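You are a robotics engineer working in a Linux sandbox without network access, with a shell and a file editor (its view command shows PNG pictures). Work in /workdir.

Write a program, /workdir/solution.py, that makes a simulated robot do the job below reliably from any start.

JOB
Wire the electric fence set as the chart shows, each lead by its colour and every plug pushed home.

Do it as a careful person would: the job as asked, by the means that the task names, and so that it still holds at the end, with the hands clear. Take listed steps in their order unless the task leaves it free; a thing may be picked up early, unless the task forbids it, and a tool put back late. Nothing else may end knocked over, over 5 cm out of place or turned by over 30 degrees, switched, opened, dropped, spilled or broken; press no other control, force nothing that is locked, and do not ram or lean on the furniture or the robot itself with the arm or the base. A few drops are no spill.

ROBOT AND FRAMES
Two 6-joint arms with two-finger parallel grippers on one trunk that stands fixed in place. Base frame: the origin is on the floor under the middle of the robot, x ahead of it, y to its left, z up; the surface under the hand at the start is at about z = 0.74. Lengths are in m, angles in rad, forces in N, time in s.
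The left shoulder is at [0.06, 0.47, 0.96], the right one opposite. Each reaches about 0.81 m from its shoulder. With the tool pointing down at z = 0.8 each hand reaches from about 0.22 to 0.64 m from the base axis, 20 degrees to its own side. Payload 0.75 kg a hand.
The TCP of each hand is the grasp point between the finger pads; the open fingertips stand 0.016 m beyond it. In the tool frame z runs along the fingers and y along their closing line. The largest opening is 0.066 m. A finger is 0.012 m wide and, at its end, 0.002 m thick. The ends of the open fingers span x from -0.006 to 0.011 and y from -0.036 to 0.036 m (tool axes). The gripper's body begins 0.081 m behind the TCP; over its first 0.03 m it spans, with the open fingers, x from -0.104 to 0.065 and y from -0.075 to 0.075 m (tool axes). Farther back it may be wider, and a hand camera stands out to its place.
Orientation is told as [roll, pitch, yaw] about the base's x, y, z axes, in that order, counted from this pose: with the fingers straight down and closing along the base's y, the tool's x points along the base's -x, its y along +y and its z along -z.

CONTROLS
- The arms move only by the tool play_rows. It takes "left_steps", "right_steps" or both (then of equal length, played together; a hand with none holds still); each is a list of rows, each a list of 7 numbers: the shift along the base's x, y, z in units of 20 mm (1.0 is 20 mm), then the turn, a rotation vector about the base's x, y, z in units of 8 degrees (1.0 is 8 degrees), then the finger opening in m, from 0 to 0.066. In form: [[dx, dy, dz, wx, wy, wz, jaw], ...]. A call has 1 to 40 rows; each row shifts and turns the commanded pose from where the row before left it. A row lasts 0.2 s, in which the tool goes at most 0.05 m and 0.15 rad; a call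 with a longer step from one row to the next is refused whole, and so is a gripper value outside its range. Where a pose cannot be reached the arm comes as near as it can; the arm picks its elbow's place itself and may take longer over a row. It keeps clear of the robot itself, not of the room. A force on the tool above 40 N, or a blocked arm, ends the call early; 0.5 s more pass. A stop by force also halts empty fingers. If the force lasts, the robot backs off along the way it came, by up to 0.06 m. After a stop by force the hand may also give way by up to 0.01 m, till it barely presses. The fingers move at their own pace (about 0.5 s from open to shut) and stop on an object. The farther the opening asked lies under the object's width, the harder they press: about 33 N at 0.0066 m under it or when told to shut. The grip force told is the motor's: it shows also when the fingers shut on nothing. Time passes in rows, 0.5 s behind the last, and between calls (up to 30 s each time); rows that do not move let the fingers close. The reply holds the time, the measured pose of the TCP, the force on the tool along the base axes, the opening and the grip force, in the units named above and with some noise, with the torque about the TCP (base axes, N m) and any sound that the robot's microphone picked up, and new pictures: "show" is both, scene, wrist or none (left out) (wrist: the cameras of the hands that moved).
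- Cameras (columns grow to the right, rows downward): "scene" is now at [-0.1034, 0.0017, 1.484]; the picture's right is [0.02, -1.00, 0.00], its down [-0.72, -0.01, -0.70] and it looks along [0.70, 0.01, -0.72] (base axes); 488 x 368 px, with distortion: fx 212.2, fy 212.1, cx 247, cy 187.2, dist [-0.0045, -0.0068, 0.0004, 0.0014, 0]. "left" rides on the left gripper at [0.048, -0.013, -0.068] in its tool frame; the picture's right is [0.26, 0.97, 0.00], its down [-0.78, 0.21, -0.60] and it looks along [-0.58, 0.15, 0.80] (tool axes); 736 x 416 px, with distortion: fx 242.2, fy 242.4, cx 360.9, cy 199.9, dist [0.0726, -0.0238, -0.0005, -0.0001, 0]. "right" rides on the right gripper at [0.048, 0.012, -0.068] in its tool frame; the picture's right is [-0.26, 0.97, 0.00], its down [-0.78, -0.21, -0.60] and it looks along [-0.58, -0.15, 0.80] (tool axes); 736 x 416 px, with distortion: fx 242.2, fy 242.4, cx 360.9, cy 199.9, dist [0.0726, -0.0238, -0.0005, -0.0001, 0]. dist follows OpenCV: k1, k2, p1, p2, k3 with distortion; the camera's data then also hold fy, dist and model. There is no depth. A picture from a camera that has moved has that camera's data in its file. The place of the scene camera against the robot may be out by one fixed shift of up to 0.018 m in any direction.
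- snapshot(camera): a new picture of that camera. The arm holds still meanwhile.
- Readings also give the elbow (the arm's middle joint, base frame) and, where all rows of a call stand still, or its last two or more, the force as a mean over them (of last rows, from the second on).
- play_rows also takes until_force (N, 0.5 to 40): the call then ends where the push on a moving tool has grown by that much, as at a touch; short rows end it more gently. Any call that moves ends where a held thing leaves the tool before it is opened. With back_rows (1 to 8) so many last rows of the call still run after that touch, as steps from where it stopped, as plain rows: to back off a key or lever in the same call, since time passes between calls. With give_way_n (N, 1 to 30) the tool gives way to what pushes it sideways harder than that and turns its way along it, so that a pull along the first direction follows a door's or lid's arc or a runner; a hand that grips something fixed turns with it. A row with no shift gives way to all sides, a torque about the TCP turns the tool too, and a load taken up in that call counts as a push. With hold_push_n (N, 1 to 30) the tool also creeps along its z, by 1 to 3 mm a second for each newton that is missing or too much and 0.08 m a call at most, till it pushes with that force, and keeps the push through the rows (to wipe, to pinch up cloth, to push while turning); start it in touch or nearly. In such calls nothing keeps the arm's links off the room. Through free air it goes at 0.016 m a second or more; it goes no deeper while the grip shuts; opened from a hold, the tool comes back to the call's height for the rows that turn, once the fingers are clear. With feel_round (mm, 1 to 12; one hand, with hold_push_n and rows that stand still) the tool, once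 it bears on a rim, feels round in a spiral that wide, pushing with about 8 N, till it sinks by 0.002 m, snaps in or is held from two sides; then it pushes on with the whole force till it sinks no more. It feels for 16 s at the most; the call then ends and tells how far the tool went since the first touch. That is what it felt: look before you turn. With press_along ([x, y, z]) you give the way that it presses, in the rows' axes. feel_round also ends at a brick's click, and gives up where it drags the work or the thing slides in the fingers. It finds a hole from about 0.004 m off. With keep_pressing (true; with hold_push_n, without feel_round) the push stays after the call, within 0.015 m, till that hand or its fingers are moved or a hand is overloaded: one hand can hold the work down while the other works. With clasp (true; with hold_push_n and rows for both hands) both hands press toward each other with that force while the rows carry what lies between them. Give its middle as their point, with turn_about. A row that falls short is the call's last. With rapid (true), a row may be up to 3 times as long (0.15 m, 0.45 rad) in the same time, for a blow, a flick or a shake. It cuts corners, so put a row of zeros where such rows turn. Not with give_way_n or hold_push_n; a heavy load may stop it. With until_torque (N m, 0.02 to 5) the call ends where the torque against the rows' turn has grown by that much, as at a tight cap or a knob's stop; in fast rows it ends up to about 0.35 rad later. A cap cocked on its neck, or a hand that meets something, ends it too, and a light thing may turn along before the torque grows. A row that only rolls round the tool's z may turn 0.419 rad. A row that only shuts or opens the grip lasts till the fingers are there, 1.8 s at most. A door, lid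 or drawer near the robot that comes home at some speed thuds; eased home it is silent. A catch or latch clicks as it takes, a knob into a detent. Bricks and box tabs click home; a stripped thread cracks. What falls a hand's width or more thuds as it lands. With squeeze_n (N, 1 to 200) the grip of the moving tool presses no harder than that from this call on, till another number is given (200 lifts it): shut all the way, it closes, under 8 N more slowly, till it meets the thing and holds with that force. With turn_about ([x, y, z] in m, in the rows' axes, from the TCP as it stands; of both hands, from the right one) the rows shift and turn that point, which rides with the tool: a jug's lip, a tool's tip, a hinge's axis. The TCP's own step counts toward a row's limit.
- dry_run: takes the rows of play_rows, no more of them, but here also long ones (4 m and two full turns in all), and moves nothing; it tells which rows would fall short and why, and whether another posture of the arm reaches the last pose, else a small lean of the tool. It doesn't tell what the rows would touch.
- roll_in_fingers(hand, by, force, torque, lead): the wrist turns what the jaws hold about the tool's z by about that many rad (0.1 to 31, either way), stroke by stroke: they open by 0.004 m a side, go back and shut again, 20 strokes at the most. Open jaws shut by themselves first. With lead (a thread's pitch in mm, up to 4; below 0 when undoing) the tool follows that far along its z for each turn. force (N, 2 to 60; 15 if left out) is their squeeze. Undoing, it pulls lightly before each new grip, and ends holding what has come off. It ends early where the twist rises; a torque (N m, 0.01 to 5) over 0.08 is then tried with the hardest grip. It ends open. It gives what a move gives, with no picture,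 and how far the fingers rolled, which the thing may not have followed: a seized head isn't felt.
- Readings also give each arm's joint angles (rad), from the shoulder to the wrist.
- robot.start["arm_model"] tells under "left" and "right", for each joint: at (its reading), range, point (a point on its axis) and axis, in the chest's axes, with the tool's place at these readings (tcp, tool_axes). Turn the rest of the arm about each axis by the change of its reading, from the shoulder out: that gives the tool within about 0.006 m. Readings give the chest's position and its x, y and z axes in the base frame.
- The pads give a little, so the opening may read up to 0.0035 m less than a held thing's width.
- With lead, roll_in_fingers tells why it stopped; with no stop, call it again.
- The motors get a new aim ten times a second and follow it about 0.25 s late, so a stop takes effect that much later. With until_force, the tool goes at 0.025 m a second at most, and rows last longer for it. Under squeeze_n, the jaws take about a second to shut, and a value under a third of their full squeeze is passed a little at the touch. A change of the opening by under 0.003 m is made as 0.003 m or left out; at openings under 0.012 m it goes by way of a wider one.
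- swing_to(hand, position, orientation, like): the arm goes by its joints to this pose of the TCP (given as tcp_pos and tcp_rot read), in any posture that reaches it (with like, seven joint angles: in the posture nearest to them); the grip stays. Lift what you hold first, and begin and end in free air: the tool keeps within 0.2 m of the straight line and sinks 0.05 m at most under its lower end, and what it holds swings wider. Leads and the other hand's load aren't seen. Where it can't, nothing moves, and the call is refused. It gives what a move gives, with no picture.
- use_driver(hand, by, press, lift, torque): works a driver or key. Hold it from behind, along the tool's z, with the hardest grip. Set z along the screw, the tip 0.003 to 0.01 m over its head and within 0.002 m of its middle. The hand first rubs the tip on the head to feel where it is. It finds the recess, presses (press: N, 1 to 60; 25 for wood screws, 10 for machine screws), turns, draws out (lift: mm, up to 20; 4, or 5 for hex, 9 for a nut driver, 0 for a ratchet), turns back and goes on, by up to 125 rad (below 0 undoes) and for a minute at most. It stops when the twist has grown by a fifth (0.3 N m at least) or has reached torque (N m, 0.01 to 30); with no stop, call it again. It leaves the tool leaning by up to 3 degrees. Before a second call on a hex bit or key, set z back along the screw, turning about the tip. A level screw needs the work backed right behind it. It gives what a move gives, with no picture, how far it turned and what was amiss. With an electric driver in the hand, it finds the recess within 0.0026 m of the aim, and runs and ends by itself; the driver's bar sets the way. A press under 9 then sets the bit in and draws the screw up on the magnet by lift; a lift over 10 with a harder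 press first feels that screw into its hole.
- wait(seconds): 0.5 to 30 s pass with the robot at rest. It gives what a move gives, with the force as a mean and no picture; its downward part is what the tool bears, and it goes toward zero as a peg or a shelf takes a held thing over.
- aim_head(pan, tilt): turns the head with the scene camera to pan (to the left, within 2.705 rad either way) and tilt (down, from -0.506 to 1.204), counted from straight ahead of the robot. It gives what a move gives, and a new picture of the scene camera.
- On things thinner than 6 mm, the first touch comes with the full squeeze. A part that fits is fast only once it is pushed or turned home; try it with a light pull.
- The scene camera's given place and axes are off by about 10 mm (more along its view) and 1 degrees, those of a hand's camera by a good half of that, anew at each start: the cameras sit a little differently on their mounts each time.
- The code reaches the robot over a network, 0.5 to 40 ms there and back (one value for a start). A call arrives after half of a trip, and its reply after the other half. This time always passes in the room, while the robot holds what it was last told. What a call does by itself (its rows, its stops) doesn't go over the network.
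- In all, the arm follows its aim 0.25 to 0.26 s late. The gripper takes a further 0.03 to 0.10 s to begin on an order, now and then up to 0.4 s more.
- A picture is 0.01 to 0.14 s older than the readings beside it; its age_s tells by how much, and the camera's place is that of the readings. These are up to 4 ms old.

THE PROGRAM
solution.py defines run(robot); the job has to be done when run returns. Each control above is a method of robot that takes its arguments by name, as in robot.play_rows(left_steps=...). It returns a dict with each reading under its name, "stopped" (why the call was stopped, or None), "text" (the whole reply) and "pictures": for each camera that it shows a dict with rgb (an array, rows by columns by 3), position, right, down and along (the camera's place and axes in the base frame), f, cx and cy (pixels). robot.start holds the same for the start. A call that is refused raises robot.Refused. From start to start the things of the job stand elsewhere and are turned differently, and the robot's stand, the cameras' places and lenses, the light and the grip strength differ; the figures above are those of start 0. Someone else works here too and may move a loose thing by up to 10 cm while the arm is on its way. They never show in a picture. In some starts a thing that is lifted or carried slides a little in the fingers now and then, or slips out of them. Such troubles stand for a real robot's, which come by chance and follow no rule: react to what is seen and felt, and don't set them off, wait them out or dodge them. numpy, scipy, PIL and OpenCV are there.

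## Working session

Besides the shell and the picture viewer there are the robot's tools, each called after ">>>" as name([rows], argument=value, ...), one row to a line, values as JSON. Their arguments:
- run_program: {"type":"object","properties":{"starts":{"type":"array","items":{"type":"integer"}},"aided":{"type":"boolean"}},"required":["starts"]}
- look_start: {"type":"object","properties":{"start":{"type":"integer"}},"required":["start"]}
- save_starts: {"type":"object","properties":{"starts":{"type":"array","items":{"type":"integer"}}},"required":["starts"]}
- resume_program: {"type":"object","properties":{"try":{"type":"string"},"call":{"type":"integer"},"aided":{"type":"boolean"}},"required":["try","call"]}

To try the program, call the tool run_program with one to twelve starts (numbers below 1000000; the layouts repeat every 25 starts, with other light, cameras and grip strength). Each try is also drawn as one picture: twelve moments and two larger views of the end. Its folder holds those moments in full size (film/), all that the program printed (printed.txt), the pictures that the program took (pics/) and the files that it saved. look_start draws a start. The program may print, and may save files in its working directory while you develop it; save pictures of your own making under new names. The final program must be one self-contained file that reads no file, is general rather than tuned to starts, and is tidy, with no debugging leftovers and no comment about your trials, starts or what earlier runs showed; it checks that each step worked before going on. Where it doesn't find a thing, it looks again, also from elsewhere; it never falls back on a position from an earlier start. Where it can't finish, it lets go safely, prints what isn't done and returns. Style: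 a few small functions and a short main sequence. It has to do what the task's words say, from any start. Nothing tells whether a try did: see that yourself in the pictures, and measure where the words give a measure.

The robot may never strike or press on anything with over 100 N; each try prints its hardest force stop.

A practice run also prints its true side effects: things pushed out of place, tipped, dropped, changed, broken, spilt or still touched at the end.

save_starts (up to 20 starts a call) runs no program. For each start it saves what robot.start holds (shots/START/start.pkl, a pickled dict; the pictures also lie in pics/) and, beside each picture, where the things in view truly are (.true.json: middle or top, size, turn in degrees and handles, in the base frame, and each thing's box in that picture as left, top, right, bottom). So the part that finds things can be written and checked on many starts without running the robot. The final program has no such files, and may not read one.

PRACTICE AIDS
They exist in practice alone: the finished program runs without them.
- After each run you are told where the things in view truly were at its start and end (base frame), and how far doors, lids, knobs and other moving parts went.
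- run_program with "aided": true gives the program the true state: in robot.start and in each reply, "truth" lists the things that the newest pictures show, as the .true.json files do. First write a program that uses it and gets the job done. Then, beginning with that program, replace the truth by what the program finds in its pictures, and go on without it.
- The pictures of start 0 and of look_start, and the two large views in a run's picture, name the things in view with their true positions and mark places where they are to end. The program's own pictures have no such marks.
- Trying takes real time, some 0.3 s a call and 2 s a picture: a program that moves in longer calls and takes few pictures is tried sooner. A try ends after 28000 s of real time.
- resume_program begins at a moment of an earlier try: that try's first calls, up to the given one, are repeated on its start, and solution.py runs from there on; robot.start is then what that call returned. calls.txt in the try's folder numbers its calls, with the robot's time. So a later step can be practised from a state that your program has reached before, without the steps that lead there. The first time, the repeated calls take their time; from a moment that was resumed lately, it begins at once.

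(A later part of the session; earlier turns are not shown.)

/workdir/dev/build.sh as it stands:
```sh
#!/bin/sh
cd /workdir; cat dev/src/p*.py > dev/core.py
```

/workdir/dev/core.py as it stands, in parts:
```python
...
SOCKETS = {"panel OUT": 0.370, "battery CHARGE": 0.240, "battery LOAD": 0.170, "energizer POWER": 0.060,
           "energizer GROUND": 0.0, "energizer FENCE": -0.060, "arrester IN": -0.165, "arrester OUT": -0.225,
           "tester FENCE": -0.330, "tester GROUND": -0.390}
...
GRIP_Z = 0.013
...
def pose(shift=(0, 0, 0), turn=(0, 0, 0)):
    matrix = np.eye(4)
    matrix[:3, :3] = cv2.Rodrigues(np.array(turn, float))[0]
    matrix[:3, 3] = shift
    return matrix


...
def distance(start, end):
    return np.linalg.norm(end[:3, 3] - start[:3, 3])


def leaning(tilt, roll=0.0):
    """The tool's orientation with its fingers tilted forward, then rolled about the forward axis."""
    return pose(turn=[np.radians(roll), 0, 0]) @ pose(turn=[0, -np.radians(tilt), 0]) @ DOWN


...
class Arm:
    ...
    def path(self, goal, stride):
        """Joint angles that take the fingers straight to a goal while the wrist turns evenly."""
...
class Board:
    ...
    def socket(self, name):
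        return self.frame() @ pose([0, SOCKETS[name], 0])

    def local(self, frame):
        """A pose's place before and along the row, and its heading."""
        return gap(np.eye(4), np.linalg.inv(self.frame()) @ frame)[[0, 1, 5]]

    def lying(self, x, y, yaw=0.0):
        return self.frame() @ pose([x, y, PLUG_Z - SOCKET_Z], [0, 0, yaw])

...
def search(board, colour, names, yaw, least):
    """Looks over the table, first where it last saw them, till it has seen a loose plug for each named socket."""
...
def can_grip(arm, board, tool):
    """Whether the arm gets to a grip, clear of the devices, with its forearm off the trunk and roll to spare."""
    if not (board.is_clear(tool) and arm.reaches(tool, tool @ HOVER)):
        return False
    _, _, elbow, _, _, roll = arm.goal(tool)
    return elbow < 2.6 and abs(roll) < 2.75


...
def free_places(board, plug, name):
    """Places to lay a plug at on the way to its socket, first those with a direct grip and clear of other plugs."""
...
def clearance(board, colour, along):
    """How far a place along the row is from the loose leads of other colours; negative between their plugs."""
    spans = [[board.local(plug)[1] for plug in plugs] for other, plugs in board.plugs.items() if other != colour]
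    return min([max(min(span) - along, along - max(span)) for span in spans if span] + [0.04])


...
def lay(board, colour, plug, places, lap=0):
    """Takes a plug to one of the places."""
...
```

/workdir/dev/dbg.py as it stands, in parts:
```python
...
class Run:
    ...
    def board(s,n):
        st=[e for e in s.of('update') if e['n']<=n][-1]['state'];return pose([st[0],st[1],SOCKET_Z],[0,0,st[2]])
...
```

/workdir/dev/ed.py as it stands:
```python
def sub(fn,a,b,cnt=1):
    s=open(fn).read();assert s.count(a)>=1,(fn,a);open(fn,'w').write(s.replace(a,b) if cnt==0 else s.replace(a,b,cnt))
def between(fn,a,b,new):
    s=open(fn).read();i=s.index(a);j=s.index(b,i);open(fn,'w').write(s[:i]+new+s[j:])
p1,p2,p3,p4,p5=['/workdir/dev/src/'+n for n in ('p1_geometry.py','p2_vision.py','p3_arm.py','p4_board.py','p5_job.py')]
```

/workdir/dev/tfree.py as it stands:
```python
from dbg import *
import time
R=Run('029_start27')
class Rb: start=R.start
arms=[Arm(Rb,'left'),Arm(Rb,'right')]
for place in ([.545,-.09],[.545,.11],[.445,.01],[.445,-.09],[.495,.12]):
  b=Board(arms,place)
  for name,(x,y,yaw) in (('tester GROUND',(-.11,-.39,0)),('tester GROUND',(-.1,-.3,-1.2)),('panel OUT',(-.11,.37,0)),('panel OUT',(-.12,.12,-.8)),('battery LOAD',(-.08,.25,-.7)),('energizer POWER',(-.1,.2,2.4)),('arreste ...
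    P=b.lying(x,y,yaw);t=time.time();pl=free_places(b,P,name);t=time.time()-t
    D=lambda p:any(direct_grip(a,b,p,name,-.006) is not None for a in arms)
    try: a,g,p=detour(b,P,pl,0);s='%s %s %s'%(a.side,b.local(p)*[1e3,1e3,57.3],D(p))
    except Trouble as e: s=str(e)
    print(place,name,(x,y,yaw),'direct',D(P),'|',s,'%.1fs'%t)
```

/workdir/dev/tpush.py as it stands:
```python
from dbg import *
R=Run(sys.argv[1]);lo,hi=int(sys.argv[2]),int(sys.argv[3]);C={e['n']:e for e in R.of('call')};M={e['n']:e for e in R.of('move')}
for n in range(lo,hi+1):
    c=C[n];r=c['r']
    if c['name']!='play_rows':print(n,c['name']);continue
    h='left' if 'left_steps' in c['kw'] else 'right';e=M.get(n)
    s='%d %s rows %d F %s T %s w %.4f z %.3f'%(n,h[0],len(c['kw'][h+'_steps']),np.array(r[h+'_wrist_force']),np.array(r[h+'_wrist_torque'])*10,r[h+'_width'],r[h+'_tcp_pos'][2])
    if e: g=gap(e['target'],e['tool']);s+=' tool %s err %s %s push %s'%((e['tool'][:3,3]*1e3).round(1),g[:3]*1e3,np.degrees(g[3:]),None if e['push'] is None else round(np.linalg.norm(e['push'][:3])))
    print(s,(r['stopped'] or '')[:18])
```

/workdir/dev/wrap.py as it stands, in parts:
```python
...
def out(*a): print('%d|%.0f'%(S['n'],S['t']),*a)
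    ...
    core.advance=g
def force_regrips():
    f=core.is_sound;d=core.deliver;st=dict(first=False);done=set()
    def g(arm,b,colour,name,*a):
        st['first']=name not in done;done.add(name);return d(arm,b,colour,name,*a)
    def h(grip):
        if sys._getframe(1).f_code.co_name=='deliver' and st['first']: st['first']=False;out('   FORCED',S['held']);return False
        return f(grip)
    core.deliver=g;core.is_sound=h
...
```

```bash
cd /workdir/dev; python3 - <<'E'
from ed import *
between(p5,'def free_places(','def clearance(','''def free_places(board, plug, name):
    """Places to lay a plug at on the way to its socket, first those that are easy to take it from and clear."""
    _, y, yaw = board.local(plug)
    arm = max(board.arms, key=lambda arm: arm.sign * board.socket(name)[1, 3])
    grips = [pose([-0.006, 0, GRIP_Z], [0, 0, skew]) @ leaning(30) for skew in (-0.15, 0, 0.15)]
    others = [other @ pose([back, 0, 0]) for plugs in board.plugs.values() for other in plugs if other is not plug
              for back in (0, -0.04)]

    def drawbacks(place):
        return (sum(not can_grip(arm, board, place @ grip) for grip in grips),
                any(distance(place, other) < 0.035 for other in others))

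    alongs = SOCKETS[name] + np.array([0, 0.2, 0.4, 0.6, 0.8]) * (y - SOCKETS[name])
    choices = itertools.product((0, 0.4 * yaw, 0.7 * yaw, 0.35, -0.35, 0.7, -0.7), alongs, (-0.11, -0.09))
    return sorted([board.lying(back, along, turn) for turn, along, back in choices], key=drawbacks)


''')
E
sh build.sh; sed -i "s/('arrester IN',(-.03,-.1,.3)))/('arrester IN',(-.03,-.1,.3)),('battery CHARGE',(-.1,.19,-.5)),('tester FENCE',(-.15,-.15,1.1)))/" tfree.py; python3 tfree.py
```

```text
[0.545, -0.09] tester GROUND (-0.11, -0.39, 0) direct False | right [-110.  -390.    20.1] True 1.9s
[0.545, -0.09] tester GROUND (-0.1, -0.3, -1.2) direct True | right [-110.  -390.   -27.5] True 2.1s
[0.545, -0.09] panel OUT (-0.11, 0.37, 0) direct True | left [-110.  370.    0.] True 1.9s
[0.545, -0.09] panel OUT (-0.12, 0.12, -0.8) direct True | left [-110.  370.    0.] True 1.6s
[0.545, -0.09] battery LOAD (-0.08, 0.25, -0.7) direct True | left [-110.  170.    0.] True 1.8s
[0.545, -0.09] energizer POWER (-0.1, 0.2, 2.4) direct False | left [-110.  116.   55.] True 2.0s
[0.545, -0.09] arrester IN (-0.03, -0.1, 0.3) direct True | right [-110. -165.    0.] True 1.8s
[0.545, -0.09] battery CHARGE (-0.1, 0.19, -0.5) direct True | left [-110.  240.    0.] True 1.7s
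[0.545, -0.09] tester FENCE (-0.15, -0.15, 1.1) direct True | right [-110. -222.    0.] True 2.0s
[0.545, 0.11] tester GROUND (-0.11, -0.39, 0) direct True | right [-110. -390.    0.] True 2.0s
[0.545, 0.11] tester GROUND (-0.1, -0.3, -1.2) direct True | right [-110. -390.    0.] True 1.7s
[0.545, 0.11] panel OUT (-0.11, 0.37, 0) direct False | left [-90.  370.   20.1] True 2.0s
[0.545, 0.11] panel OUT (-0.12, 0.12, -0.8) direct True | left [-110.  220.    0.] True 2.1s
[0.545, 0.11] battery LOAD (-0.08, 0.25, -0.7) direct True | left [-110.  170.    0.] True 1.8s
[0.545, 0.11] energizer POWER (-0.1, 0.2, 2.4) direct False | left [-110.   60.    0.] True 1.6s
[0.545, 0.11] arrester IN (-0.03, -0.1, 0.3) direct True | left [-110. -165.    0.] True 1.7s
[0.545, 0.11] battery CHARGE (-0.1, 0.19, -0.5) direct False | left [-110.  230.    0.] True 1.9s
[0.545, 0.11] tester FENCE (-0.15, -0.15, 1.1) direct True | right [-110. -330.    0.] True 1.6s
[0.445, 0.01] tester GROUND (-0.11, -0.39, 0) direct False | right [ -90.  -390.   -20.1] True 2.1s
[0.445, 0.01] tester GROUND (-0.1, -0.3, -1.2) direct True | right [ -90. -318.    0.] True 2.0s
[0.445, 0.01] panel OUT (-0.11, 0.37, 0) direct False | left [-90.  370.   20.1] True 2.2s
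[0.445, 0.01] panel OUT (-0.12, 0.12, -0.8) direct False | left [-110.  270.    0.] True 1.9s
[0.445, 0.01] battery LOAD (-0.08, 0.25, -0.7) direct False | left [-110.  170.    0.] True 2.0s
[0.445, 0.01] energizer POWER (-0.1, 0.2, 2.4) direct False | left [-110.   60.    0.] True 1.6s
[0.445, 0.01] arrester IN (-0.03, -0.1, 0.3) direct True | right [-110. -165.    0.] True 1.8s
[0.445, 0.01] battery CHARGE (-0.1, 0.19, -0.5) direct True | left [-110.  240.    0.] True 2.2s
[0.445, 0.01] tester FENCE (-0.15, -0.15, 1.1) direct False | right [-110. -294.    0.] True 2.0s
[0.445, -0.09] tester GROUND (-0.11, -0.39, 0) direct False | right [-110.  -390.    40.1] False 1.6s
[0.445, -0.09] tester GROUND (-0.1, -0.3, -1.2) direct True | right [ -90.  -318.   -27.5] True 2.1s
[0.445, -0.09] panel OUT (-0.11, 0.37, 0) direct True | left [-110.  370.    0.] True 2.1s
[0.445, -0.09] panel OUT (-0.12, 0.12, -0.8) direct True | left [-110.  370.    0.] True 1.8s
[0.445, -0.09] battery LOAD (-0.08, 0.25, -0.7) direct False | left [-110.  170.    0.] True 1.8s
[0.445, -0.09] energizer POWER (-0.1, 0.2, 2.4) direct False | left [-110.   88.    0.] True 1.7s
[0.445, -0.09] arrester IN (-0.03, -0.1, 0.3) direct True | right [-110. -165.    0.] True 2.1s
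[0.445, -0.09] battery CHARGE (-0.1, 0.19, -0.5) direct True | left [-110.  240.    0.] True 1.8s
[0.445, -0.09] tester FENCE (-0.15, -0.15, 1.1) direct True | right [ -90. -222.    0.] True 2.1s
[0.495, 0.12] tester GROUND (-0.11, -0.39, 0) direct True | right [-110. -390.    0.] True 2.1s
[0.495, 0.12] tester GROUND (-0.1, -0.3, -1.2) direct True | right [-110. -390.    0.] True 1.8s
[0.495, 0.12] panel OUT (-0.11, 0.37, 0) direct False | left [-110.   370.    40.1] True 2.1s
[0.495, 0.12] panel OUT (-0.12, 0.12, -0.8) direct False | left [-90. 220.   0.] True 2.1s
[0.495, 0.12] battery LOAD (-0.08, 0.25, -0.7) direct True | left [-110.  170.    0.] True 2.1s
[0.495, 0.12] energizer POWER (-0.1, 0.2, 2.4) direct False | left [-110.   60.    0.] True 1.7s
[0.495, 0.12] arrester IN (-0.03, -0.1, 0.3) direct True | left [-110. -165.    0.] True 1.7s
[0.495, 0.12] battery CHARGE (-0.1, 0.19, -0.5) direct False | left [-90. 220.   0.] True 2.1s
[0.495, 0.12] tester FENCE (-0.15, -0.15, 1.1) direct True | right [-110. -330.    0.] True 1.6s
```

```bash
cd /workdir/dev; python3 - <<'E'
from ed import *
sub('wrap.py','def force_regrips():','''def force_lays():
    f=core.advance;done=set()
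    def g(b,colour,names,attempt):
        if len(names)==1 and colour not in done:
            done.add(colour);out('  FORCED LAY')
            plug=core.search(b,colour,names,0,1.1)[0]
            core.lay(b,colour,plug,core.free_places(b,plug,names[0]))
        return f(b,colour,names,attempt)
    core.advance=g
def force_regrips():''')
E
cat > ../solution.py <<'E'
import sys;sys.path.insert(0,'/workdir/dev')
import wrap
def run(robot):
    wrap.force_lays();wrap.run(robot)
E
awk 'length>120' core.py; python3 -c "import wrap"; rm -rf src_031; cp -r src src_031
```

```text
(no output)
```

>>> run_program(starts=[226,228,230,232,233,234,239,240,243,246,247,249])

```text
start 226: the program ran to its end; ended at 1963 s after 1255 calls; force stops 0; side effects: none; picture: runs/031_start226/film.png
truly, at the start (base frame, m): yellow lead middle [0.397, 0.171, 0.743]; yellow plug middle [0.49, 0.211, 0.746], turned -94.0 degrees; yellow plug middle [0.484, 0.118, 0.746], turned -94.0 degrees; black lead middle [0.312, 0.168, 0.744]; black plug middle [0.366, 0.255, 0.746], turned -59.0 degrees; black plug middle [0.413, 0.175, 0.747], turned -59.0 degrees; red lead middle [0.311, -0.125, 0.744]; red plug middle [0.379, -0.057, 0.747], turned -77.0 degrees; red plug middle [0.421, -0.143, 0.746], turned -79.0 degrees; blue lead middle [0.39, -0.045, 0.743]; blue plug middle [0.487, -0.006, 0.746], turned -96.0 degrees; blue plug middle [0.477, -0.1, 0.746], turned -95.0 degrees; green lead middle [0.33, -0.085, 0.743]; green plug middle [0.501, 0.08, 0.746], turned -98.0 degrees; green plug middle [0.452, -0.287, 0.746], turned -98.0 degrees
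truly, at the end (base frame, m): yellow lead middle [0.498, 0.335, 0.77]; yellow plug middle [0.536, 0.25, 0.792], turned -91.0 degrees; yellow plug middle [0.536, 0.38, 0.792], turned -169.0 degrees; black lead middle [0.513, 0.09, 0.772]; black plug middle [0.535, 0.069, 0.792], turned -87.0 degrees; black plug middle [0.536, 0.18, 0.792], turned -89.0 degrees; red lead middle [0.45, -0.102, 0.769]; red plug middle [0.538, -0.05, 0.792], turned -90.0 degrees; red plug middle [0.538, -0.155, 0.792], turned -90.0 degrees; blue lead middle [0.485, -0.286, 0.772]; blue plug middle [0.537, -0.32, 0.792], turned -90.0 degrees; blue plug middle [0.538, -0.215, 0.792], turned -90.0 degrees; green lead middle [0.421, -0.16, 0.757]; green plug middle [0.538, 0.01, 0.792], turned -91.0 degrees; green plug middle [0.538, -0.38, 0.792], turned -90.0 degrees; tall standard middle [0.525, -0.821, 0.826], turned -90.0 degrees
wired 10

start 228: the program ran to its end; ended at 1381 s after 899 calls; force stops 0; side effects: none; picture: runs/031_start228/film.png
truly, at the start (base frame, m): yellow lead middle [0.376, 0.196, 0.743]; yellow plug middle [0.435, 0.278, 0.746], turned -63.0 degrees; yellow plug middle [0.478, 0.195, 0.746], turned -63.0 degrees; black lead middle [0.31, 0.422, 0.743]; black plug middle [0.41, 0.404, 0.746], turned -128.0 degrees; black plug middle [0.353, 0.329, 0.746], turned -128.0 degrees; red lead middle [0.328, -0.094, 0.743]; red plug middle [0.407, -0.027, 0.747], turned -77.0 degrees; red plug middle [0.429, -0.117, 0.746], turned -76.0 degrees; blue lead middle [0.397, -0.036, 0.743]; blue plug middle [0.485, 0.018, 0.746], turned -86.0 degrees; blue plug middle [0.492, -0.075, 0.746], turned -85.0 degrees; green lead middle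 [0.327, -0.074, 0.743]; green plug middle [0.468, 0.115, 0.746], turned -88.0 degrees; green plug middle [0.481, -0.255, 0.746], turned -89.0 degrees
truly, at the end (base frame, m): yellow lead middle [0.5, 0.392, 0.767]; yellow plug middle [0.536, 0.3, 0.792], turned -91.0 degrees; yellow plug middle [0.535, 0.43, 0.792], turned -89.0 degrees; black lead middle [0.497, 0.146, 0.769]; black plug middle [0.535, 0.12, 0.793], turned -90.0 degrees; black plug middle [0.536, 0.23, 0.792], turned -89.0 degrees; red lead middle [0.449, -0.047, 0.796]; red plug middle [0.537, 0.0, 0.792], turned -91.0 degrees; red plug middle [0.537, -0.105, 0.792], turned -90.0 degrees; blue lead middle [0.454, -0.226, 0.772]; blue plug middle [0.537, -0.165, 0.792], turned -89.0 degrees; green lead middle [0.401, -0.096, 0.76]; green plug middle [0.537, -0.33, 0.792], turned 179.0 degrees; tall standard middle [0.525, -0.771, 0.826], turned -90.0 degrees
wired 10

start 230: the program ran to its end; ended at 1379 s after 884 calls; force stops 0; side effects: none; picture: runs/031_start230/film.png
truly, at the start (base frame, m): yellow lead middle [0.337, 0.164, 0.744]; yellow plug middle [0.437, 0.176, 0.746], turned -110.0 degrees; yellow plug middle [0.406, 0.087, 0.746], turned -111.0 degrees; black lead middle [0.287, 0.22, 0.743]; black plug middle [0.379, 0.263, 0.746], turned -92.0 degrees; black plug middle [0.375, 0.169, 0.746], turned -92.0 degrees; red lead middle [0.381, -0.042, 0.744]; red plug middle [0.484, -0.067, 0.746], turned -129.0 degrees; red plug middle [0.424, -0.129, 0.746], turned -121.0 degrees; blue lead middle [0.387, -0.047, 0.743]; blue plug middle [0.47, 0.013, 0.746], turned -85.0 degrees; blue plug middle [0.488, -0.089, 0.746], turned -86.0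 degrees; green lead middle [0.285, -0.15, 0.742]; green plug middle [0.424, 0.042, 0.746], turned -87.0 degrees; green plug middle [0.44, -0.328, 0.746], turned -87.0 degrees
truly, at the end (base frame, m): yellow lead middle [0.495, 0.341, 0.768]; yellow plug middle [0.535, 0.25, 0.792], turned -92.0 degrees; yellow plug middle [0.535, 0.38, 0.793], turned -90.0 degrees; black lead middle [0.484, 0.101, 0.77]; black plug middle [0.536, 0.07, 0.792], turned -91.0 degrees; black plug middle [0.535, 0.179, 0.792], turned -88.0 degrees; red lead middle [0.448, -0.093, 0.793]; red plug middle [0.538, -0.05, 0.792], turned -90.0 degrees; red plug middle [0.538, -0.155, 0.792], turned -90.0 degrees; blue lead middle [0.486, -0.295, 0.767]; blue plug middle [0.537, -0.32, 0.792], turned -90.0 degrees; blue plug middle [0.538, -0.215, 0.792], turned -89.0 degrees; green lead middle [0.396, -0.191, 0.757]; green plug middle [0.538, 0.01, 0.792], turned -90.0 degrees; green plug middle [0.538, -0.38, 0.792], turned -90.0 degrees; tall standard middle [0.525, -0.821, 0.826], turned -90.0 degrees
wired 10

start 232: the program ran to its end; ended at 1578 s after 1019 calls; force stops 0; side effects: none; picture: runs/031_start232/film.png
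truly, at the start (base frame, m): yellow lead middle [0.349, 0.301, 0.743]; yellow plug middle [0.45, 0.295, 0.746], turned -121.0 degrees; yellow plug middle [0.402, 0.214, 0.746], turned -121.0 degrees; black lead middle [0.403, 0.399, 0.743]; black plug middle [0.485, 0.459, 0.746], turned -81.0 degrees; black plug middle [0.499, 0.366, 0.746], turned -81.0 degrees; red lead middle [0.341, 0.033, 0.744]; red plug middle [0.443, 0.057, 0.747], turned -103.0 degrees; red plug middle [0.419, -0.034, 0.746], turned -104.0 degrees; blue lead middle [0.387, 0.045, 0.743]; blue plug middle [0.472, 0.1, 0.746], turned -87.0 degrees; blue plug middle [0.485, 0.003, 0.746], turned -86.0 degrees; green lead middle [0.291, -0.07, 0.742]; green plug middle [0.371, 0.153, 0.746], turned -71.0 degrees; green plug middle [0.491, -0.197, 0.746], turned -71.0 degrees
truly, at the end (base frame, m): yellow lead middle [0.518, 0.44, 0.782]; yellow plug middle [0.535, 0.35, 0.793], turned -89.0 degrees; yellow plug middle [0.535, 0.48, 0.792], turned -89.0 degrees; black lead middle [0.493, 0.195, 0.78]; black plug middle [0.536, 0.17, 0.792], turned 38.0 degrees; black plug middle [0.535, 0.279, 0.792], turned -88.0 degrees; red lead middle [0.448, -0.004, 0.802]; red plug middle [0.538, -0.055, 0.792], turned -90.0 degrees; blue lead middle [0.456, -0.177, 0.773]; blue plug middle [0.538, -0.22, 0.792], turned -90.0 degrees; blue plug middle [0.537, -0.115, 0.792], turned -89.0 degrees; green lead middle [0.404, -0.042, 0.759]; green plug middle [0.537, -0.28, 0.792], turned 154.0 degrees; tall standard middle [0.525, -0.721, 0.826], turned -90.0 degrees; short standard middle [0.525, -0.777, 0.806], turned -90.0 degrees; red striped pole middle [0.394, -0.805, 0.758], turned -90.0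 degrees
wired 10

start 233: the program ran to its end; ended at 1557 s after 1014 calls; force stops 0; side effects: none; picture: runs/031_start233/film.png
truly, at the start (base frame, m): yellow lead middle [0.305, 0.049, 0.743]; yellow plug middle [0.403, 0.079, 0.746], turned -100.0 degrees; yellow plug middle [0.386, -0.013, 0.746], turned -99.0 degrees; black lead middle [0.316, 0.206, 0.743]; black plug middle [0.41, 0.243, 0.746], turned -96.0 degrees; black plug middle [0.401, 0.15, 0.746], turned -96.0 degrees; red lead middle [0.368, -0.167, 0.744]; red plug middle [0.46, -0.118, 0.746], turned -89.0 degrees; red plug middle [0.462, -0.212, 0.746], turned -89.0 degrees; blue lead middle [0.389, -0.119, 0.743]; blue plug middle [0.476, -0.061, 0.746], turned -83.0 degrees; blue plug middle [0.487, -0.155, 0.746], turned -83.0 degrees; green lead middle [0.292, -0.142, 0.743]; green plug middle [0.439, 0.043, 0.746], turned -90.0 degrees; green plug middle [0.44, -0.327, 0.746], turned -89.0 degrees
truly, at the end (base frame, m): yellow lead middle [0.477, 0.261, 0.77]; yellow plug middle [0.535, 0.199, 0.792], turned -88.0 degrees; yellow plug middle [0.536, 0.329, 0.792], turned -88.0 degrees; black lead middle [0.495, 0.042, 0.768]; black plug middle [0.535, 0.02, 0.792], turned -91.0 degrees; black plug middle [0.535, 0.13, 0.791], turned -90.0 degrees; red lead middle [0.448, -0.15, 0.775]; red plug middle [0.538, -0.1, 0.792], turned -90.0 degrees; red plug middle [0.538, -0.205, 0.792], turned -90.0 degrees; blue lead middle [0.487, -0.344, 0.767]; blue plug middle [0.538, -0.37, 0.792], turned 3.0 degrees; blue plug middle [0.537, -0.265, 0.792], turned -89.0 degrees; green lead middle [0.396, -0.219, 0.757]; green plug middle [0.537, -0.04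, 0.792], turned -92.0 degrees; green plug middle [0.538, -0.43, 0.792], turned -90.0 degrees
wired 10

start 234: the program ran to its end; ended at 1408 s after 929 calls; force stops 4, the hardest at 40 N; side effects: none; picture: runs/031_start234/film.png
truly, at the start (base frame, m): yellow lead middle [0.277, 0.134, 0.743]; yellow plug middle [0.351, 0.204, 0.746], turned -74.0 degrees; yellow plug middle [0.377, 0.113, 0.746], turned -74.0 degrees; black lead middle [0.249, 0.2, 0.744]; black plug middle [0.336, 0.252, 0.746], turned -87.0 degrees; black plug middle [0.342, 0.158, 0.746], turned -87.0 degrees; red lead middle [0.259, -0.179, 0.743]; red plug middle [0.348, -0.125, 0.746], turned -86.0 degrees; red plug middle [0.355, -0.219, 0.746], turned -86.0 degrees; blue lead middle [0.328, -0.016, 0.743]; blue plug middle [0.428, 0.015, 0.746], turned -100.0 degrees; blue plug middle [0.411, -0.078, 0.746], turned -100.0 degrees; green lead middle [0.264, -0.096, 0.742]; green plug middle [0.435, 0.068, 0.746], turned -98.0 degrees; green plug middle [0.386, -0.299, 0.746], turned -98.0 degrees
truly, at the end (base frame, m): yellow lead middle [0.451, 0.341, 0.767]; yellow plug middle [0.485, 0.251, 0.792], turned -92.0 degrees; yellow plug middle [0.486, 0.38, 0.792], turned -90.0 degrees; black lead middle [0.428, 0.096, 0.799]; black plug middle [0.485, 0.07, 0.792], turned -91.0 degrees; black plug middle [0.486, 0.18, 0.792], turned -88.0 degrees; red lead middle [0.395, -0.101, 0.789]; red plug middle [0.488, -0.05, 0.792], turned -90.0 degrees; red plug middle [0.488, -0.155, 0.792], turned -91.0 degrees; blue lead middle [0.439, -0.297, 0.768]; blue plug middle [0.488, -0.32, 0.792], turned -90.0 degrees; blue plug middle [0.487, -0.215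, 0.792], turned -89.0 degrees; green lead middle [0.348, -0.192, 0.757]; green plug middle [0.487, 0.01, 0.792], turned -90.0 degrees; green plug middle [0.488, -0.38, 0.792], turned -90.0 degrees; tall standard middle [0.475, -0.821, 0.826], turned -90.0 degrees
wired 10

start 239: the program ran to its end; ended at 1499 s after 967 calls; force stops 0; side effects: none; picture: runs/031_start239/film.png
truly, at the start (base frame, m): yellow lead middle [0.376, 0.125, 0.743]; yellow plug middle [0.477, 0.141, 0.746], turned -108.0 degrees; yellow plug middle [0.447, 0.052, 0.746], turned -108.0 degrees; black lead middle [0.382, 0.339, 0.743]; black plug middle [0.481, 0.362, 0.746], turned -104.0 degrees; black plug middle [0.458, 0.271, 0.746], turned -104.0 degrees; red lead middle [0.283, -0.128, 0.744]; red plug middle [0.378, -0.147, 0.747], turned -128.0 degrees; red plug middle [0.347, -0.206, 0.746], turned -117.0 degrees; blue lead middle [0.353, -0.126, 0.743]; blue plug middle [0.409, -0.038, 0.746], turned -61.0 degrees; blue plug middle [0.457, -0.121, 0.746], turned -59.0 degrees; green lead middle [0.285, -0.092, 0.743]; green plug middle [0.428, 0.1, 0.747], turned -88.0 degrees; green plug middle [0.428, -0.269, 0.746], turned -87.0 degrees
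truly, at the end (base frame, m): yellow lead middle [0.501, 0.293, 0.776]; yellow plug middle [0.536, 0.2, 0.792], turned -91.0 degrees; yellow plug middle [0.536, 0.33, 0.793], turned 172.0 degrees; black lead middle [0.501, 0.043, 0.795]; black plug middle [0.535, 0.021, 0.792], turned -92.0 degrees; black plug middle [0.536, 0.13, 0.792], turned -89.0 degrees; red lead middle [0.454, -0.153, 0.764]; red plug middle [0.538, -0.1, 0.792], turned -90.0 degrees; red plug middle [0.538, -0.205, 0.792], turned -90.0 degrees; blue lead middle [0.46, -0.331, 0.773]; blue plug middle [0.538, -0.37, 0.792], turned -90.0 degrees; blue plug middle [0.537, -0.265, 0.792], turned -89.0 degrees; green lead middle [0.422, -0.236, 0.759]; green plug middle [0.537, -0.04, 0.792], turned -90.0 degrees; green plug middle [0.537, -0.43, 0.792], turned -91.0 degrees
wired 10

start 240: the program ran to its end; ended at 1614 s after 1033 calls; force stops 2, the hardest at 40 N; side effects: none; picture: runs/031_start240/film.png
truly, at the start (base frame, m): yellow lead middle [0.299, 0.282, 0.743]; yellow plug middle [0.4, 0.279, 0.746], turned -119.0 degrees; yellow plug middle [0.355, 0.197, 0.746], turned -119.0 degrees; black lead middle [0.338, 0.492, 0.743]; black plug middle [0.44, 0.488, 0.746], turned -120.0 degrees; black plug middle [0.393, 0.406, 0.746], turned -120.0 degrees; red lead middle [0.325, -0.105, 0.743]; red plug middle [0.419, -0.062, 0.746], turned -93.0 degrees; red plug middle [0.415, -0.156, 0.746], turned -93.0 degrees; blue lead middle [0.324, 0.104, 0.743]; blue plug middle [0.428, 0.109, 0.746], turned -114.0 degrees; blue plug middle [0.39, 0.023, 0.746], turned -114.0 degrees; green lead middle [0.243, -0.022, 0.742]; green plug middle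 [0.408, 0.148, 0.746], turned -96.0 degrees; green plug middle [0.372, -0.221, 0.746], turned -96.0 degrees
truly, at the end (base frame, m): yellow lead middle [0.423, 0.426, 0.767]; yellow plug middle [0.484, 0.349, 0.791], turned -88.0 degrees; yellow plug middle [0.485, 0.48, 0.792], turned -89.0 degrees; black lead middle [0.434, 0.19, 0.78]; black plug middle [0.485, 0.17, 0.793], turned -91.0 degrees; black plug middle [0.485, 0.28, 0.792], turned -89.0 degrees; red lead middle [0.446, 0.03, 0.77]; red plug middle [0.488, -0.055, 0.792], turned -91.0 degrees; blue lead middle [0.434, -0.196, 0.768]; blue plug middle [0.488, -0.22, 0.792], turned -90.0 degrees; blue plug middle [0.488, -0.115, 0.792], turned -89.0 degrees; green lead middle [0.346, -0.089, 0.756]; green plug middle [0.488, 0.11, 0.792], turned -90.0 degrees; green plug middle [0.487, -0.28, 0.792], turned -91.0 degrees; tall standard middle [0.475, -0.721, 0.826], turned -90.0 degrees; short standard middle [0.475, -0.777, 0.806], turned -90.0 degrees
wired 10

start 243: the program ran to its end; ended at 3131 s after 1983 calls; force stops 4, the hardest at 58 N; side effects: none; picture: runs/031_start243/film.png
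truly, at the start (base frame, m): yellow lead middle [0.256, 0.183, 0.743]; yellow plug middle [0.35, 0.214, 0.747], turned -101.0 degrees; yellow plug middle [0.338, 0.114, 0.746], turned -106.0 degrees; black lead middle [0.27, 0.257, 0.744]; black plug middle [0.325, 0.339, 0.746], turned -63.0 degrees; black plug middle [0.375, 0.259, 0.746], turned -64.0 degrees; red lead middle [0.266, -0.21, 0.743]; red plug middle [0.364, -0.178, 0.746], turned -99.0 degrees; red plug middle [0.35, -0.271, 0.746], turned -99.0 degrees; blue lead middle [0.293, -0.091, 0.743]; blue plug middle [0.377, -0.03, 0.746], turned -81.0 degrees; blue plug middle [0.392, -0.123, 0.746], turned -81.0 degrees; green lead middle [0.24, -0.161, 0.742]; green plug middle [0.397, 0.016, 0.746], turned -93.0 degrees; green plug middle [0.377, -0.354, 0.746], turned -93.0 degrees
truly, at the end (base frame, m): yellow lead middle [0.364, 0.291, 0.797]; yellow plug middle [0.435, 0.249, 0.792], turned -87.0 degrees; yellow plug middle [0.435, 0.38, 0.793], turned -85.0 degrees; black lead middle [0.371, 0.164, 0.796]; black plug middle [0.435, 0.071, 0.792], turned -103.0 degrees; black plug middle [0.434, 0.18, 0.792], turned -91.0 degrees; red lead middle [0.396, -0.077, 0.768]; red plug middle [0.438, -0.155, 0.792], turned -90.0 degrees; red plug middle [0.438, -0.05, 0.792], turned -90.0 degrees; blue lead middle [0.403, -0.296, 0.774]; blue plug middle [0.438, -0.32, 0.792], turned -91.0 degrees; blue plug middle [0.438, -0.215, 0.792], turned -90.0 degrees; green lead middle [0.297, -0.187, 0.758]; green plug middle [0.438, 0.01, 0.792], turned -90.0 degrees; green plug middle [0.438, -0.38, 0.792], turned -90.0 degrees; tall standard middle [0.425, -0.821, 0.826], turned -90.0 degrees
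wired 10

start 246: the program ran to its end; ended at 1921 s after 1263 calls; force stops 5, the hardest at 41 N; side effects: none; picture: runs/031_start246/film.png
truly, at the start (base frame, m): yellow lead middle [0.317, 0.189, 0.743]; yellow plug middle [0.424, 0.189, 0.746], turned -118.0 degrees; yellow plug middle [0.365, 0.1, 0.746], turned -120.0 degrees; black lead middle [0.343, 0.353, 0.743]; black plug middle [0.443, 0.372, 0.746], turned -107.0 degrees; black plug middle [0.415, 0.282, 0.746], turned -107.0 degrees; red lead middle [0.278, -0.179, 0.744]; red plug middle [0.377, -0.13, 0.746], turned -84.0 degrees; red plug middle [0.363, -0.212, 0.747], turned -79.0 degrees; blue lead middle [0.297, -0.059, 0.743]; blue plug middle [0.368, 0.017, 0.746], turned -70.0 degrees; blue plug middle [0.4, -0.071, 0.746], turned -70.0 degrees; green lead middle [0.257, -0.053, 0.743]; green plug middle [0.388, 0.147, 0.747], turned -81.0 degrees; green plug middle [0.427, -0.221, 0.746], turned -82.0 degrees
truly, at the end (base frame, m): yellow lead middle [0.424, 0.331, 0.78]; yellow plug middle [0.485, 0.25, 0.792], turned -90.0 degrees; yellow plug middle [0.485, 0.38, 0.793], turned -90.0 degrees; black lead middle [0.453, 0.097, 0.769]; black plug middle [0.485, 0.07, 0.792], turned -91.0 degrees; black plug middle [0.486, 0.18, 0.792], turned -89.0 degrees; red lead middle [0.409, -0.099, 0.77]; red plug middle [0.488, -0.155, 0.792], turned -90.0 degrees; red plug middle [0.488, -0.05, 0.792], turned -89.0 degrees; blue lead middle [0.448, -0.298, 0.783]; blue plug middle [0.488, -0.32, 0.792], turned -123.0 degrees; blue plug middle [0.487, -0.215, 0.792], turned -90.0 degrees; green lead middle [0.374, -0.144, 0.758]; green plug middle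 [0.487, 0.01, 0.792], turned -90.0 degrees; green plug middle [0.488, -0.38, 0.792], turned -90.0 degrees; tall standard middle [0.475, -0.821, 0.826], turned -90.0 degrees
wired 10

start 247: the program ran to its end; ended at 2136 s after 1399 calls; force stops 11, the hardest at 40 N; side effects: none; picture: runs/031_start247/film.png
truly, at the start (base frame, m): yellow lead middle [0.392, 0.149, 0.743]; yellow plug middle [0.487, 0.185, 0.746], turned -96.0 degrees; yellow plug middle [0.476, 0.092, 0.746], turned -96.0 degrees; black lead middle [0.37, 0.312, 0.743]; black plug middle [0.465, 0.35, 0.746], turned -96.0 degrees; black plug middle [0.456, 0.257, 0.746], turned -96.0 degrees; red lead middle [0.384, -0.2, 0.743]; red plug middle [0.476, -0.152, 0.746], turned -89.0 degrees; red plug middle [0.477, -0.246, 0.746], turned -89.0 degrees; blue lead middle [0.376, -0.024, 0.743]; blue plug middle [0.48, -0.022, 0.746], turned -116.0 degrees; blue plug middle [0.438, -0.107, 0.746], turned -116.0 degrees; green lead middle [0.301, -0.068, 0.743]; green plug middle [0.382, 0.16, 0.747], turned -72.0 degrees; green plug middle [0.498, -0.188, 0.746], turned -68.0 degrees
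truly, at the end (base frame, m): yellow lead middle [0.463, 0.33, 0.772]; yellow plug middle [0.536, 0.25, 0.792], turned -91.0 degrees; yellow plug middle [0.536, 0.38, 0.792], turned -90.0 degrees; black lead middle [0.503, 0.096, 0.775]; black plug middle [0.535, 0.07, 0.793], turned -14.0 degrees; black plug middle [0.536, 0.18, 0.792], turned -89.0 degrees; red lead middle [0.493, -0.075, 0.776]; red plug middle [0.538, -0.155, 0.792], turned -90.0 degrees; red plug middle [0.538, -0.05, 0.792], turned 94.0 degrees; blue lead middle [0.494, -0.298, 0.785]; blue plug middle [0.537, -0.32, 0.792], turned 49.0 degrees; blue plug middle [0.537, -0.215, 0.792], turned -90.0 degrees; green lead middle [0.395, -0.185, 0.757]; green plug middle [0.537, 0.01, 0.792], turned -90.0 degrees; green plug middle [0.538, -0.38, 0.792], turned -90.0 degrees; tall standard middle [0.525, -0.821, 0.826], turned -90.0 degrees
wired 10

start 249: the program ran to its end; ended at 2234 s after 1454 calls; force stops 0; side effects: none; picture: runs/031_start249/film.png
truly, at the start (base frame, m): yellow lead middle [0.339, 0.095, 0.743]; yellow plug middle [0.436, 0.126, 0.746], turned -100.0 degrees; yellow plug middle [0.42, 0.033, 0.746], turned -100.0 degrees; black lead middle [0.365, 0.212, 0.743]; black plug middle [0.449, 0.269, 0.746], turned -83.0 degrees; black plug middle [0.46, 0.175, 0.746], turned -83.0 degrees; red lead middle [0.332, -0.196, 0.743]; red plug middle [0.415, -0.154, 0.746], turned -96.0 degrees; red plug middle [0.433, -0.241, 0.746], turned -92.0 degrees; blue lead middle [0.369, -0.189, 0.744]; blue plug middle [0.428, -0.102, 0.747], turned -60.0 degrees; blue plug middle [0.472, -0.185, 0.746], turned -59.0 degrees; green lead middle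 [0.305, -0.247, 0.742]; green plug middle [0.453, -0.062, 0.746], turned -90.0 degrees; green plug middle [0.453, -0.432, 0.746], turned -90.0 degrees
truly, at the end (base frame, m): yellow lead middle [0.496, 0.24, 0.768]; yellow plug middle [0.535, 0.15, 0.792], turned -92.0 degrees; yellow plug middle [0.535, 0.28, 0.793], turned -91.0 degrees; black lead middle [0.494, -0.001, 0.778]; black plug middle [0.535, -0.03, 0.793], turned -89.0 degrees; black plug middle [0.535, 0.08, 0.792], turned -89.0 degrees; red lead middle [0.452, -0.2, 0.766]; blue lead middle [0.473, -0.396, 0.78]; blue plug middle [0.536, -0.42, 0.792], turned -90.0 degrees; green lead middle [0.397, -0.289, 0.757]; green plug middle [0.538, -0.09, 0.792], turned -90.0 degrees; green plug middle [0.538, -0.48, 0.792], turned -90.0 degrees
wired 10
```

```bash
cd /workdir; for d in runs/031_*; do printf "%s troubles=%d unsound=%d miss=%d stuck=%d\n" ${d##*/} $(grep -c "lead:" $d/log.txt) $(grep -c UNSOUND $d/log.txt) $(grep -c MISS $d/log.txt) $(grep -c stuck $d/log.txt); done; grep -h "lead:" runs/031_*/log.txt | cut -c1-60 | sed 's/^[a-z]* lead: //; s/row [0-9]* ([a-z]* hand)//' | sort | uniq -c | sort -rn; for s in 247 243 234 246; do echo == $s; grep -B2 -A1 "limit" runs/031_start$s/log.txt | grep -v "^--" | grep -v "lead: stopped"| cut -c1-130; done
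```

```text
031_start226 troubles=10 unsound=2 miss=7 stuck=2
031_start228 troubles=1 unsound=1 miss=2 stuck=3
031_start230 troubles=0 unsound=0 miss=4 stuck=2
031_start232 troubles=5 unsound=0 miss=0 stuck=1
031_start233 troubles=5 unsound=1 miss=6 stuck=2
031_start234 troubles=1 unsound=0 miss=6 stuck=3
031_start239 troubles=4 unsound=0 miss=4 stuck=2
031_start240 troubles=3 unsound=0 miss=1 stuck=2
031_start243 troubles=18 unsound=6 miss=24 stuck=6
031_start246 troubles=4 unsound=1 miss=4 stuck=11
031_start247 troubles=7 unsound=6 miss=5 stuck=7
031_start249 troubles=8 unsound=4 miss=11 stuck=3
     23 something is in the way of the fingers
     12 a cord holds the hand back
      6 the plug would not go in
      6 the plug is not where it was
      6 no free stretch of the cord is in reach
      5 stopped in : the force on the 
      4 the fingers did not close on the plug
      2 a pose is out of reach
      1 the plug lies out of reach
      1 stopped in : the force on the t
== 247
418|676    stuck bore [0.8 -1.5] 4:2.4 6:3.4 7:3.6 | 6:4.6 8:4.7 0:5.4 [0.3 0.6] F30
423|681   grasp AGAIN w11.9 dz-4.1
428|686    *  assed its limit at 40 N 
429|687    *  assed its limit at 40 N 
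431|690    stuck  6:2.4 8:3.5 10:4.0 12:4.3 14:6.0 16:8.4 18:12.2 0:12.4 [1.4 -0.2] F38
436|695   grasp AGAIN w11.9 dz-0.7
441|701    *  assed its limit at 40 N 
444|704    *  assed its limit at 40 N 
445|705    *  assed its limit at 40 N 
446|706    stuck  6:2.5 8:3.1 10:3.0 12:2.4 14:3.5 16:5.4 18:10.7 20:11.5 22:14.7 0:15.0 [0.1 -0.0] F31
451|712   grasp AGAIN w11.9 dz-0.3
456|717    *  assed its limit at 40 N 
458|720    *  assed its limit at 40 N 
459|721    *  assed its limit at 40 N 
460|722    *  assed its limit at 40 N 
461|723    stuck  6:3.8 8:3.9 10:3.7 12:4.2 14:3.7 16:5.8 18:10.5 20:10.8 22:18.0 0:17.3 [0.1 -0.4] F35
864|1336    stuck bore [0.6 0.5] 4:2.7 6:3.6 | 6:4.0 8:4.6 0:4.6 [0.6 -0.6] F25
869|1341   grasp AGAIN w11.9 dz-3.4
876|1348    *  assed its limit at 40 N 
877|1349    stuck  6:3.6 8:3.5 10:4.6 12:4.8 14:5.3 16:5.4 18:5.9 0:5.6 [-0.0 -0.3] F34
1013|1554   grasp r (-104 -80 52) t30 w11.9 dz1.0
1047|1598    energizer FENCE [-5.8 0.5 12.9] 30 r15 touch 2:3.6 2:3.9 [0.5 -1.3]
1057|1612    *  assed its limit at 40 N 
1058|1613    stuck bore [0.2 2.6] 4:1.0 6:4.3 | 6:5.8 8:6.6 10:8.0 12:8.8 14:9.7 0:9.1 [-0.5 -0.1] F36
== 243
yellow lead: the fingers did not close on the plug
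462|761 yellow (-122 320 -5)
472|784    *  assed its limit at 51 N 
478|799 yellow (-125 322 -13)
486|812 yellow (-125 322 -12)
486|812   DETOUR l grip [-6 0 13] [ -20.   -4. -154.] to (-110 370 40)
496|833    *  assed its limit at 42 N 
502|848 yellow (-129 319 -13)
600|1012 yellow (-102 371 -2)
600|1012   DETOUR l grip [-6 0 15] [ 16. -19. -27.] to (-90 370 20)
610|1030    *  assed its limit at 58 N 
616|1042 yellow (-101 368 -1)
616|1042   DETOUR l grip [-6 0 15] [ 16. -19. -27.] to (-90 370 20)
626|1059    *  assed its limit at 58 N 
632|1071 yellow (-101 363 -1)
== 234
348|571   grasp l (-105 104 -56) t30 w12.0 dz0.4
384|619    energizer POWER [-7.2 -0.3 13.6] 32 r0 touch 2:5.9 2:6.2 [0.6 -2.9]
394|632    *  assed its limit at 40 N 
395|633    stuck bore [-0.5 2.8] 4:2.5 6:3.5 | 6:4.9 8:5.3 10:5.0 12:5.4 14:5.0 0:5.7 [0.0 1.0] F33
400|638   grasp AGAIN w12.2 dz-2.7
406|645    *  assed its limit at 40 N 
407|646    * snap assed its limit at 40 N 
408|647    OK  6:6.7 8:7.2 10:7.0 12:6.9 14:7.2 16:7.4 18:10.9 0:11.3 [0.4 -0.2] F38
428|682   grasp r (-154 -136 4) t30 w11.9 dz-0.4
461|725    energizer FENCE [-7.9 -0.1 14.9] 31 r0 touch 2:-0.3 2:-0.2 [2.6 0.4]
476|747    *  assed its limit at 40 N 
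477|748    stuck bore [-0.9 0.6] 4:-0.3 6:1.4 7:2.7 8:4.7 | 6:8.2 8:8.5 10:9.5 12:9.9 14:10.0 0:10.1 [0.1 0.2] F30
== 246
247|453 yellow (-139 241 127)
247|453   DETOUR l grip [-6 0 13] [ 23.  -0. 178.] to (-110 267 -0)
255|469    *  assed its limit at 40 N 
261|482 yellow (-140 241 128)
550|902    stuck bore [0.1 -2.8] 4:1.6 6:2.9 7:4.3 | 6:5.6 8:6.0 0:5.0 [0.2 -0.5] F34
555|907   grasp AGAIN w12.0 dz-2.5
560|912    *  assed its limit at 40 N 
561|914    *  assed its limit at 40 N 
563|916    stuck  6:5.4 8:6.8 10:7.6 12:7.7 14:9.0 16:11.3 18:20.4 0:20.1 [-0.2 0.1] F39
568|921   grasp AGAIN w12.0 dz5.2
573|927    *  assed its limit at 40 N 
574|928    *  assed its limit at 41 N 
575|929    stuck  6:12.0 8:12.2 10:11.8 12:12.5 14:12.2 16:16.0 0:15.9 [-0.0 -0.5] F36
```

```bash
cd /workdir; sed -n '/^384|/,/^52[0-9]|/p' runs/031_start247/log.txt | cut -c1-150 | head -50; grep -n "^3[6-9][0-9]|\|^4[0-2][0-9]|" runs/031_start247/log.txt | cut -c1-140; echo; sed -n '/^53[0-9]|/,/^66[0-9]|/p' runs/031_start246/log.txt | grep -v limit | cut -c1-150
```

```text
28:360|593   grasp l (-113 97 -66) t30 w11.9 dz-0.3
29:398|643    energizer POWER [-3.4 -0.5 13.2] 30 r-15 touch 2:3.0 2:3.4 [-1.7 -1.1]
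30:406|658    MISS [0 -0] 4:0.3 6:0.9 7:1.1 [1.1 -1.1]
31:418|676    stuck bore [0.8 -1.5] 4:2.4 6:3.4 7:3.6 | 6:4.6 8:4.7 0:5.4 [0.3 0.6] F30
32:423|681   grasp AGAIN w11.9 dz-4.1
33:428|686    *  assed its limit at 40 N 
34:429|687    *  assed its limit at 40 N 

538|885    energizer POWER [-4.3 -1.2 10.1] 29 r0 touch 2:6.9 2:6.8 [3.6 -3.0]
550|902    stuck bore [0.1 -2.8] 4:1.6 6:2.9 7:4.3 | 6:5.6 8:6.0 0:5.0 [0.2 -0.5] F34
555|907   grasp AGAIN w12.0 dz-2.5
563|916    stuck  6:5.4 8:6.8 10:7.6 12:7.7 14:9.0 16:11.3 18:20.4 0:20.1 [-0.2 0.1] F39
568|921   grasp AGAIN w12.0 dz5.2
575|929    stuck  6:12.0 8:12.2 10:11.8 12:12.5 14:12.2 16:16.0 0:15.9 [-0.0 -0.5] F36
580|934   grasp AGAIN w11.8 dz0.2
583|937    stuck  6:12.8 8:13.0 0:12.8 [-0.9 0.4] F25
604|964   grasp AGAIN w12.0 dz2.4
640|1010    energizer POWER [-9.0 -0.5 9.7] 47 r0 touch 2:3.8 2:3.5 [0.2 -2.3]
654|1031    stuck bore [0.7 -0.9] 4:1.7 6:2.1 7:2.5 8:3.1 9:4.8 | 6:4.9 8:4.7 10:4.8 12:6.0 14:8.1 0:8.5 [-0.1 1.0] F23
659|1036   grasp AGAIN w12.0 dz-1.2
664|1041    OK  6:7.0 8:7.4 10:7.6 12:8.5 0:8.1 [-0.6 0.9] F25
```

```bash
cd /workdir/dev; python3 tpush.py 031_start243 602 612 | cut -c1-190; python3 tpush.py 031_start243 464 473 | cut -c1-190
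```

```text
602 l rows 10 F [-3.2  2.5 -0.8] T [-1.4 -0.5 -1.1] w 0.0259 z 0.820 tool [326.9 358.8 819.1] err [-2.  -0.6  0.2] [ 0.1  0.5 -0.3] push None 
603 snapshot
604 l rows 9 F [-3.   1.2 -0.1] T [ 2.2 -0.7  0. ] w 0.0019 z 0.792 tool [337.3 380.1 790.8] err [-0.2 -0.1 -0.2] [ 0. -0.  0.] push None 
605 l rows 5 F [-0.8 -0.1  1.3] T [ 0.8 -0.3  0.7] w 0.0019 z 0.780 tool [338.8 380.1 778.6] err [ 1.3 -0.1 -0.4] [-0.2 -0.2 -0. ] push None 
606 l rows 3 F [-2.   2.1  0.8] T [-1.   0.3  0.2] w 0.0019 z 0.777 tool [337.8 380.6 776.5] err [ 0.3  0.4 -0.5] [ 0.1  0.2 -0.3] push None 
607 l rows 3 F [-1.7 -0.5 -0.9] T [ 2.5 -0.8 -0.2] w 0.0019 z 0.776 tool [337.9 379.8 775.3] err [ 0.4 -0.4 -0.7] [ 0.  -0.  -0.1] push None 
608 l rows 1 F [-2.7  1.9  0.6] T [ 1.9 -0.3 -0.2] w 0.0019 z 0.776 
609 l rows 3 F [-1.3  0.9  1.2] T [0.2 0.4 1. ] w 0.0219 z 0.776 
610 l rows 3 F [-1.4  1.1  4.3] T [ 1.7 -0.4  0. ] w 0.0215 z 0.775 stopped in row 3 (
611 l rows 1 F [-13.9   6.7  21.8] T [-2.6  4.2 -2.2] w 0.0211 z 0.775 
612 l rows 3 F [-0.1  0.7  4.7] T [0.7 0.6 1.1] w 0.0251 z 0.776 
464 l rows 13 F [-2.5  2.9 -0.2] T [-0.5 -0.1 -1.1] w 0.0260 z 0.822 tool [307.9 329.4 821.1] err [0.3 0.6 1. ] [ 0.2 -0.  -0.2] push None 
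465 snapshot
466 l rows 7 F [-0.6 -0.2  0.6] T [0.9 0.  1. ] w 0.0260 z 0.820 tool [308.1 332.5 820.1] err [-0.3  0.  -0. ] [-0.  -0.  -0.2] push None 
467 snapshot
468 l rows 16 F [-1.2 -1.  -1.3] T [ 2.  -1.6  0.5] w 0.0020 z 0.790 tool [317.4 328.9 789.6] err [ 0.3 -0.5  0.6] [ 0.   0.2 -0.2] push None 
469 l rows 9 F [-0.9 -0.4 -0.4] T [ 1.6 -2.3  1.5] w 0.0020 z 0.777 tool [316.5 329.2 777.3] err [-0.6 -0.2  0.3] [ 0.2  0.2 -0.2] push None 
470 l rows 1 F [-1.1  0.8 -0.7] T [ 1.7 -2.6  0.2] w 0.0020 z 0.777 
471 l rows 3 F [ 1.5 -0.1 -1.4] T [-1.5  2.2 -1.1] w 0.0220 z 0.777 
472 l rows 8 F [-1.   0.4  3.2] T [-0.1 -0.9 -0.6] w 0.0219 z 0.771 stopped in row 8 (
473 l rows 1 F [ 4.9 -1.9  1.3] T [-1.5  2.5  0.4] w 0.0219 z 0.771 
```

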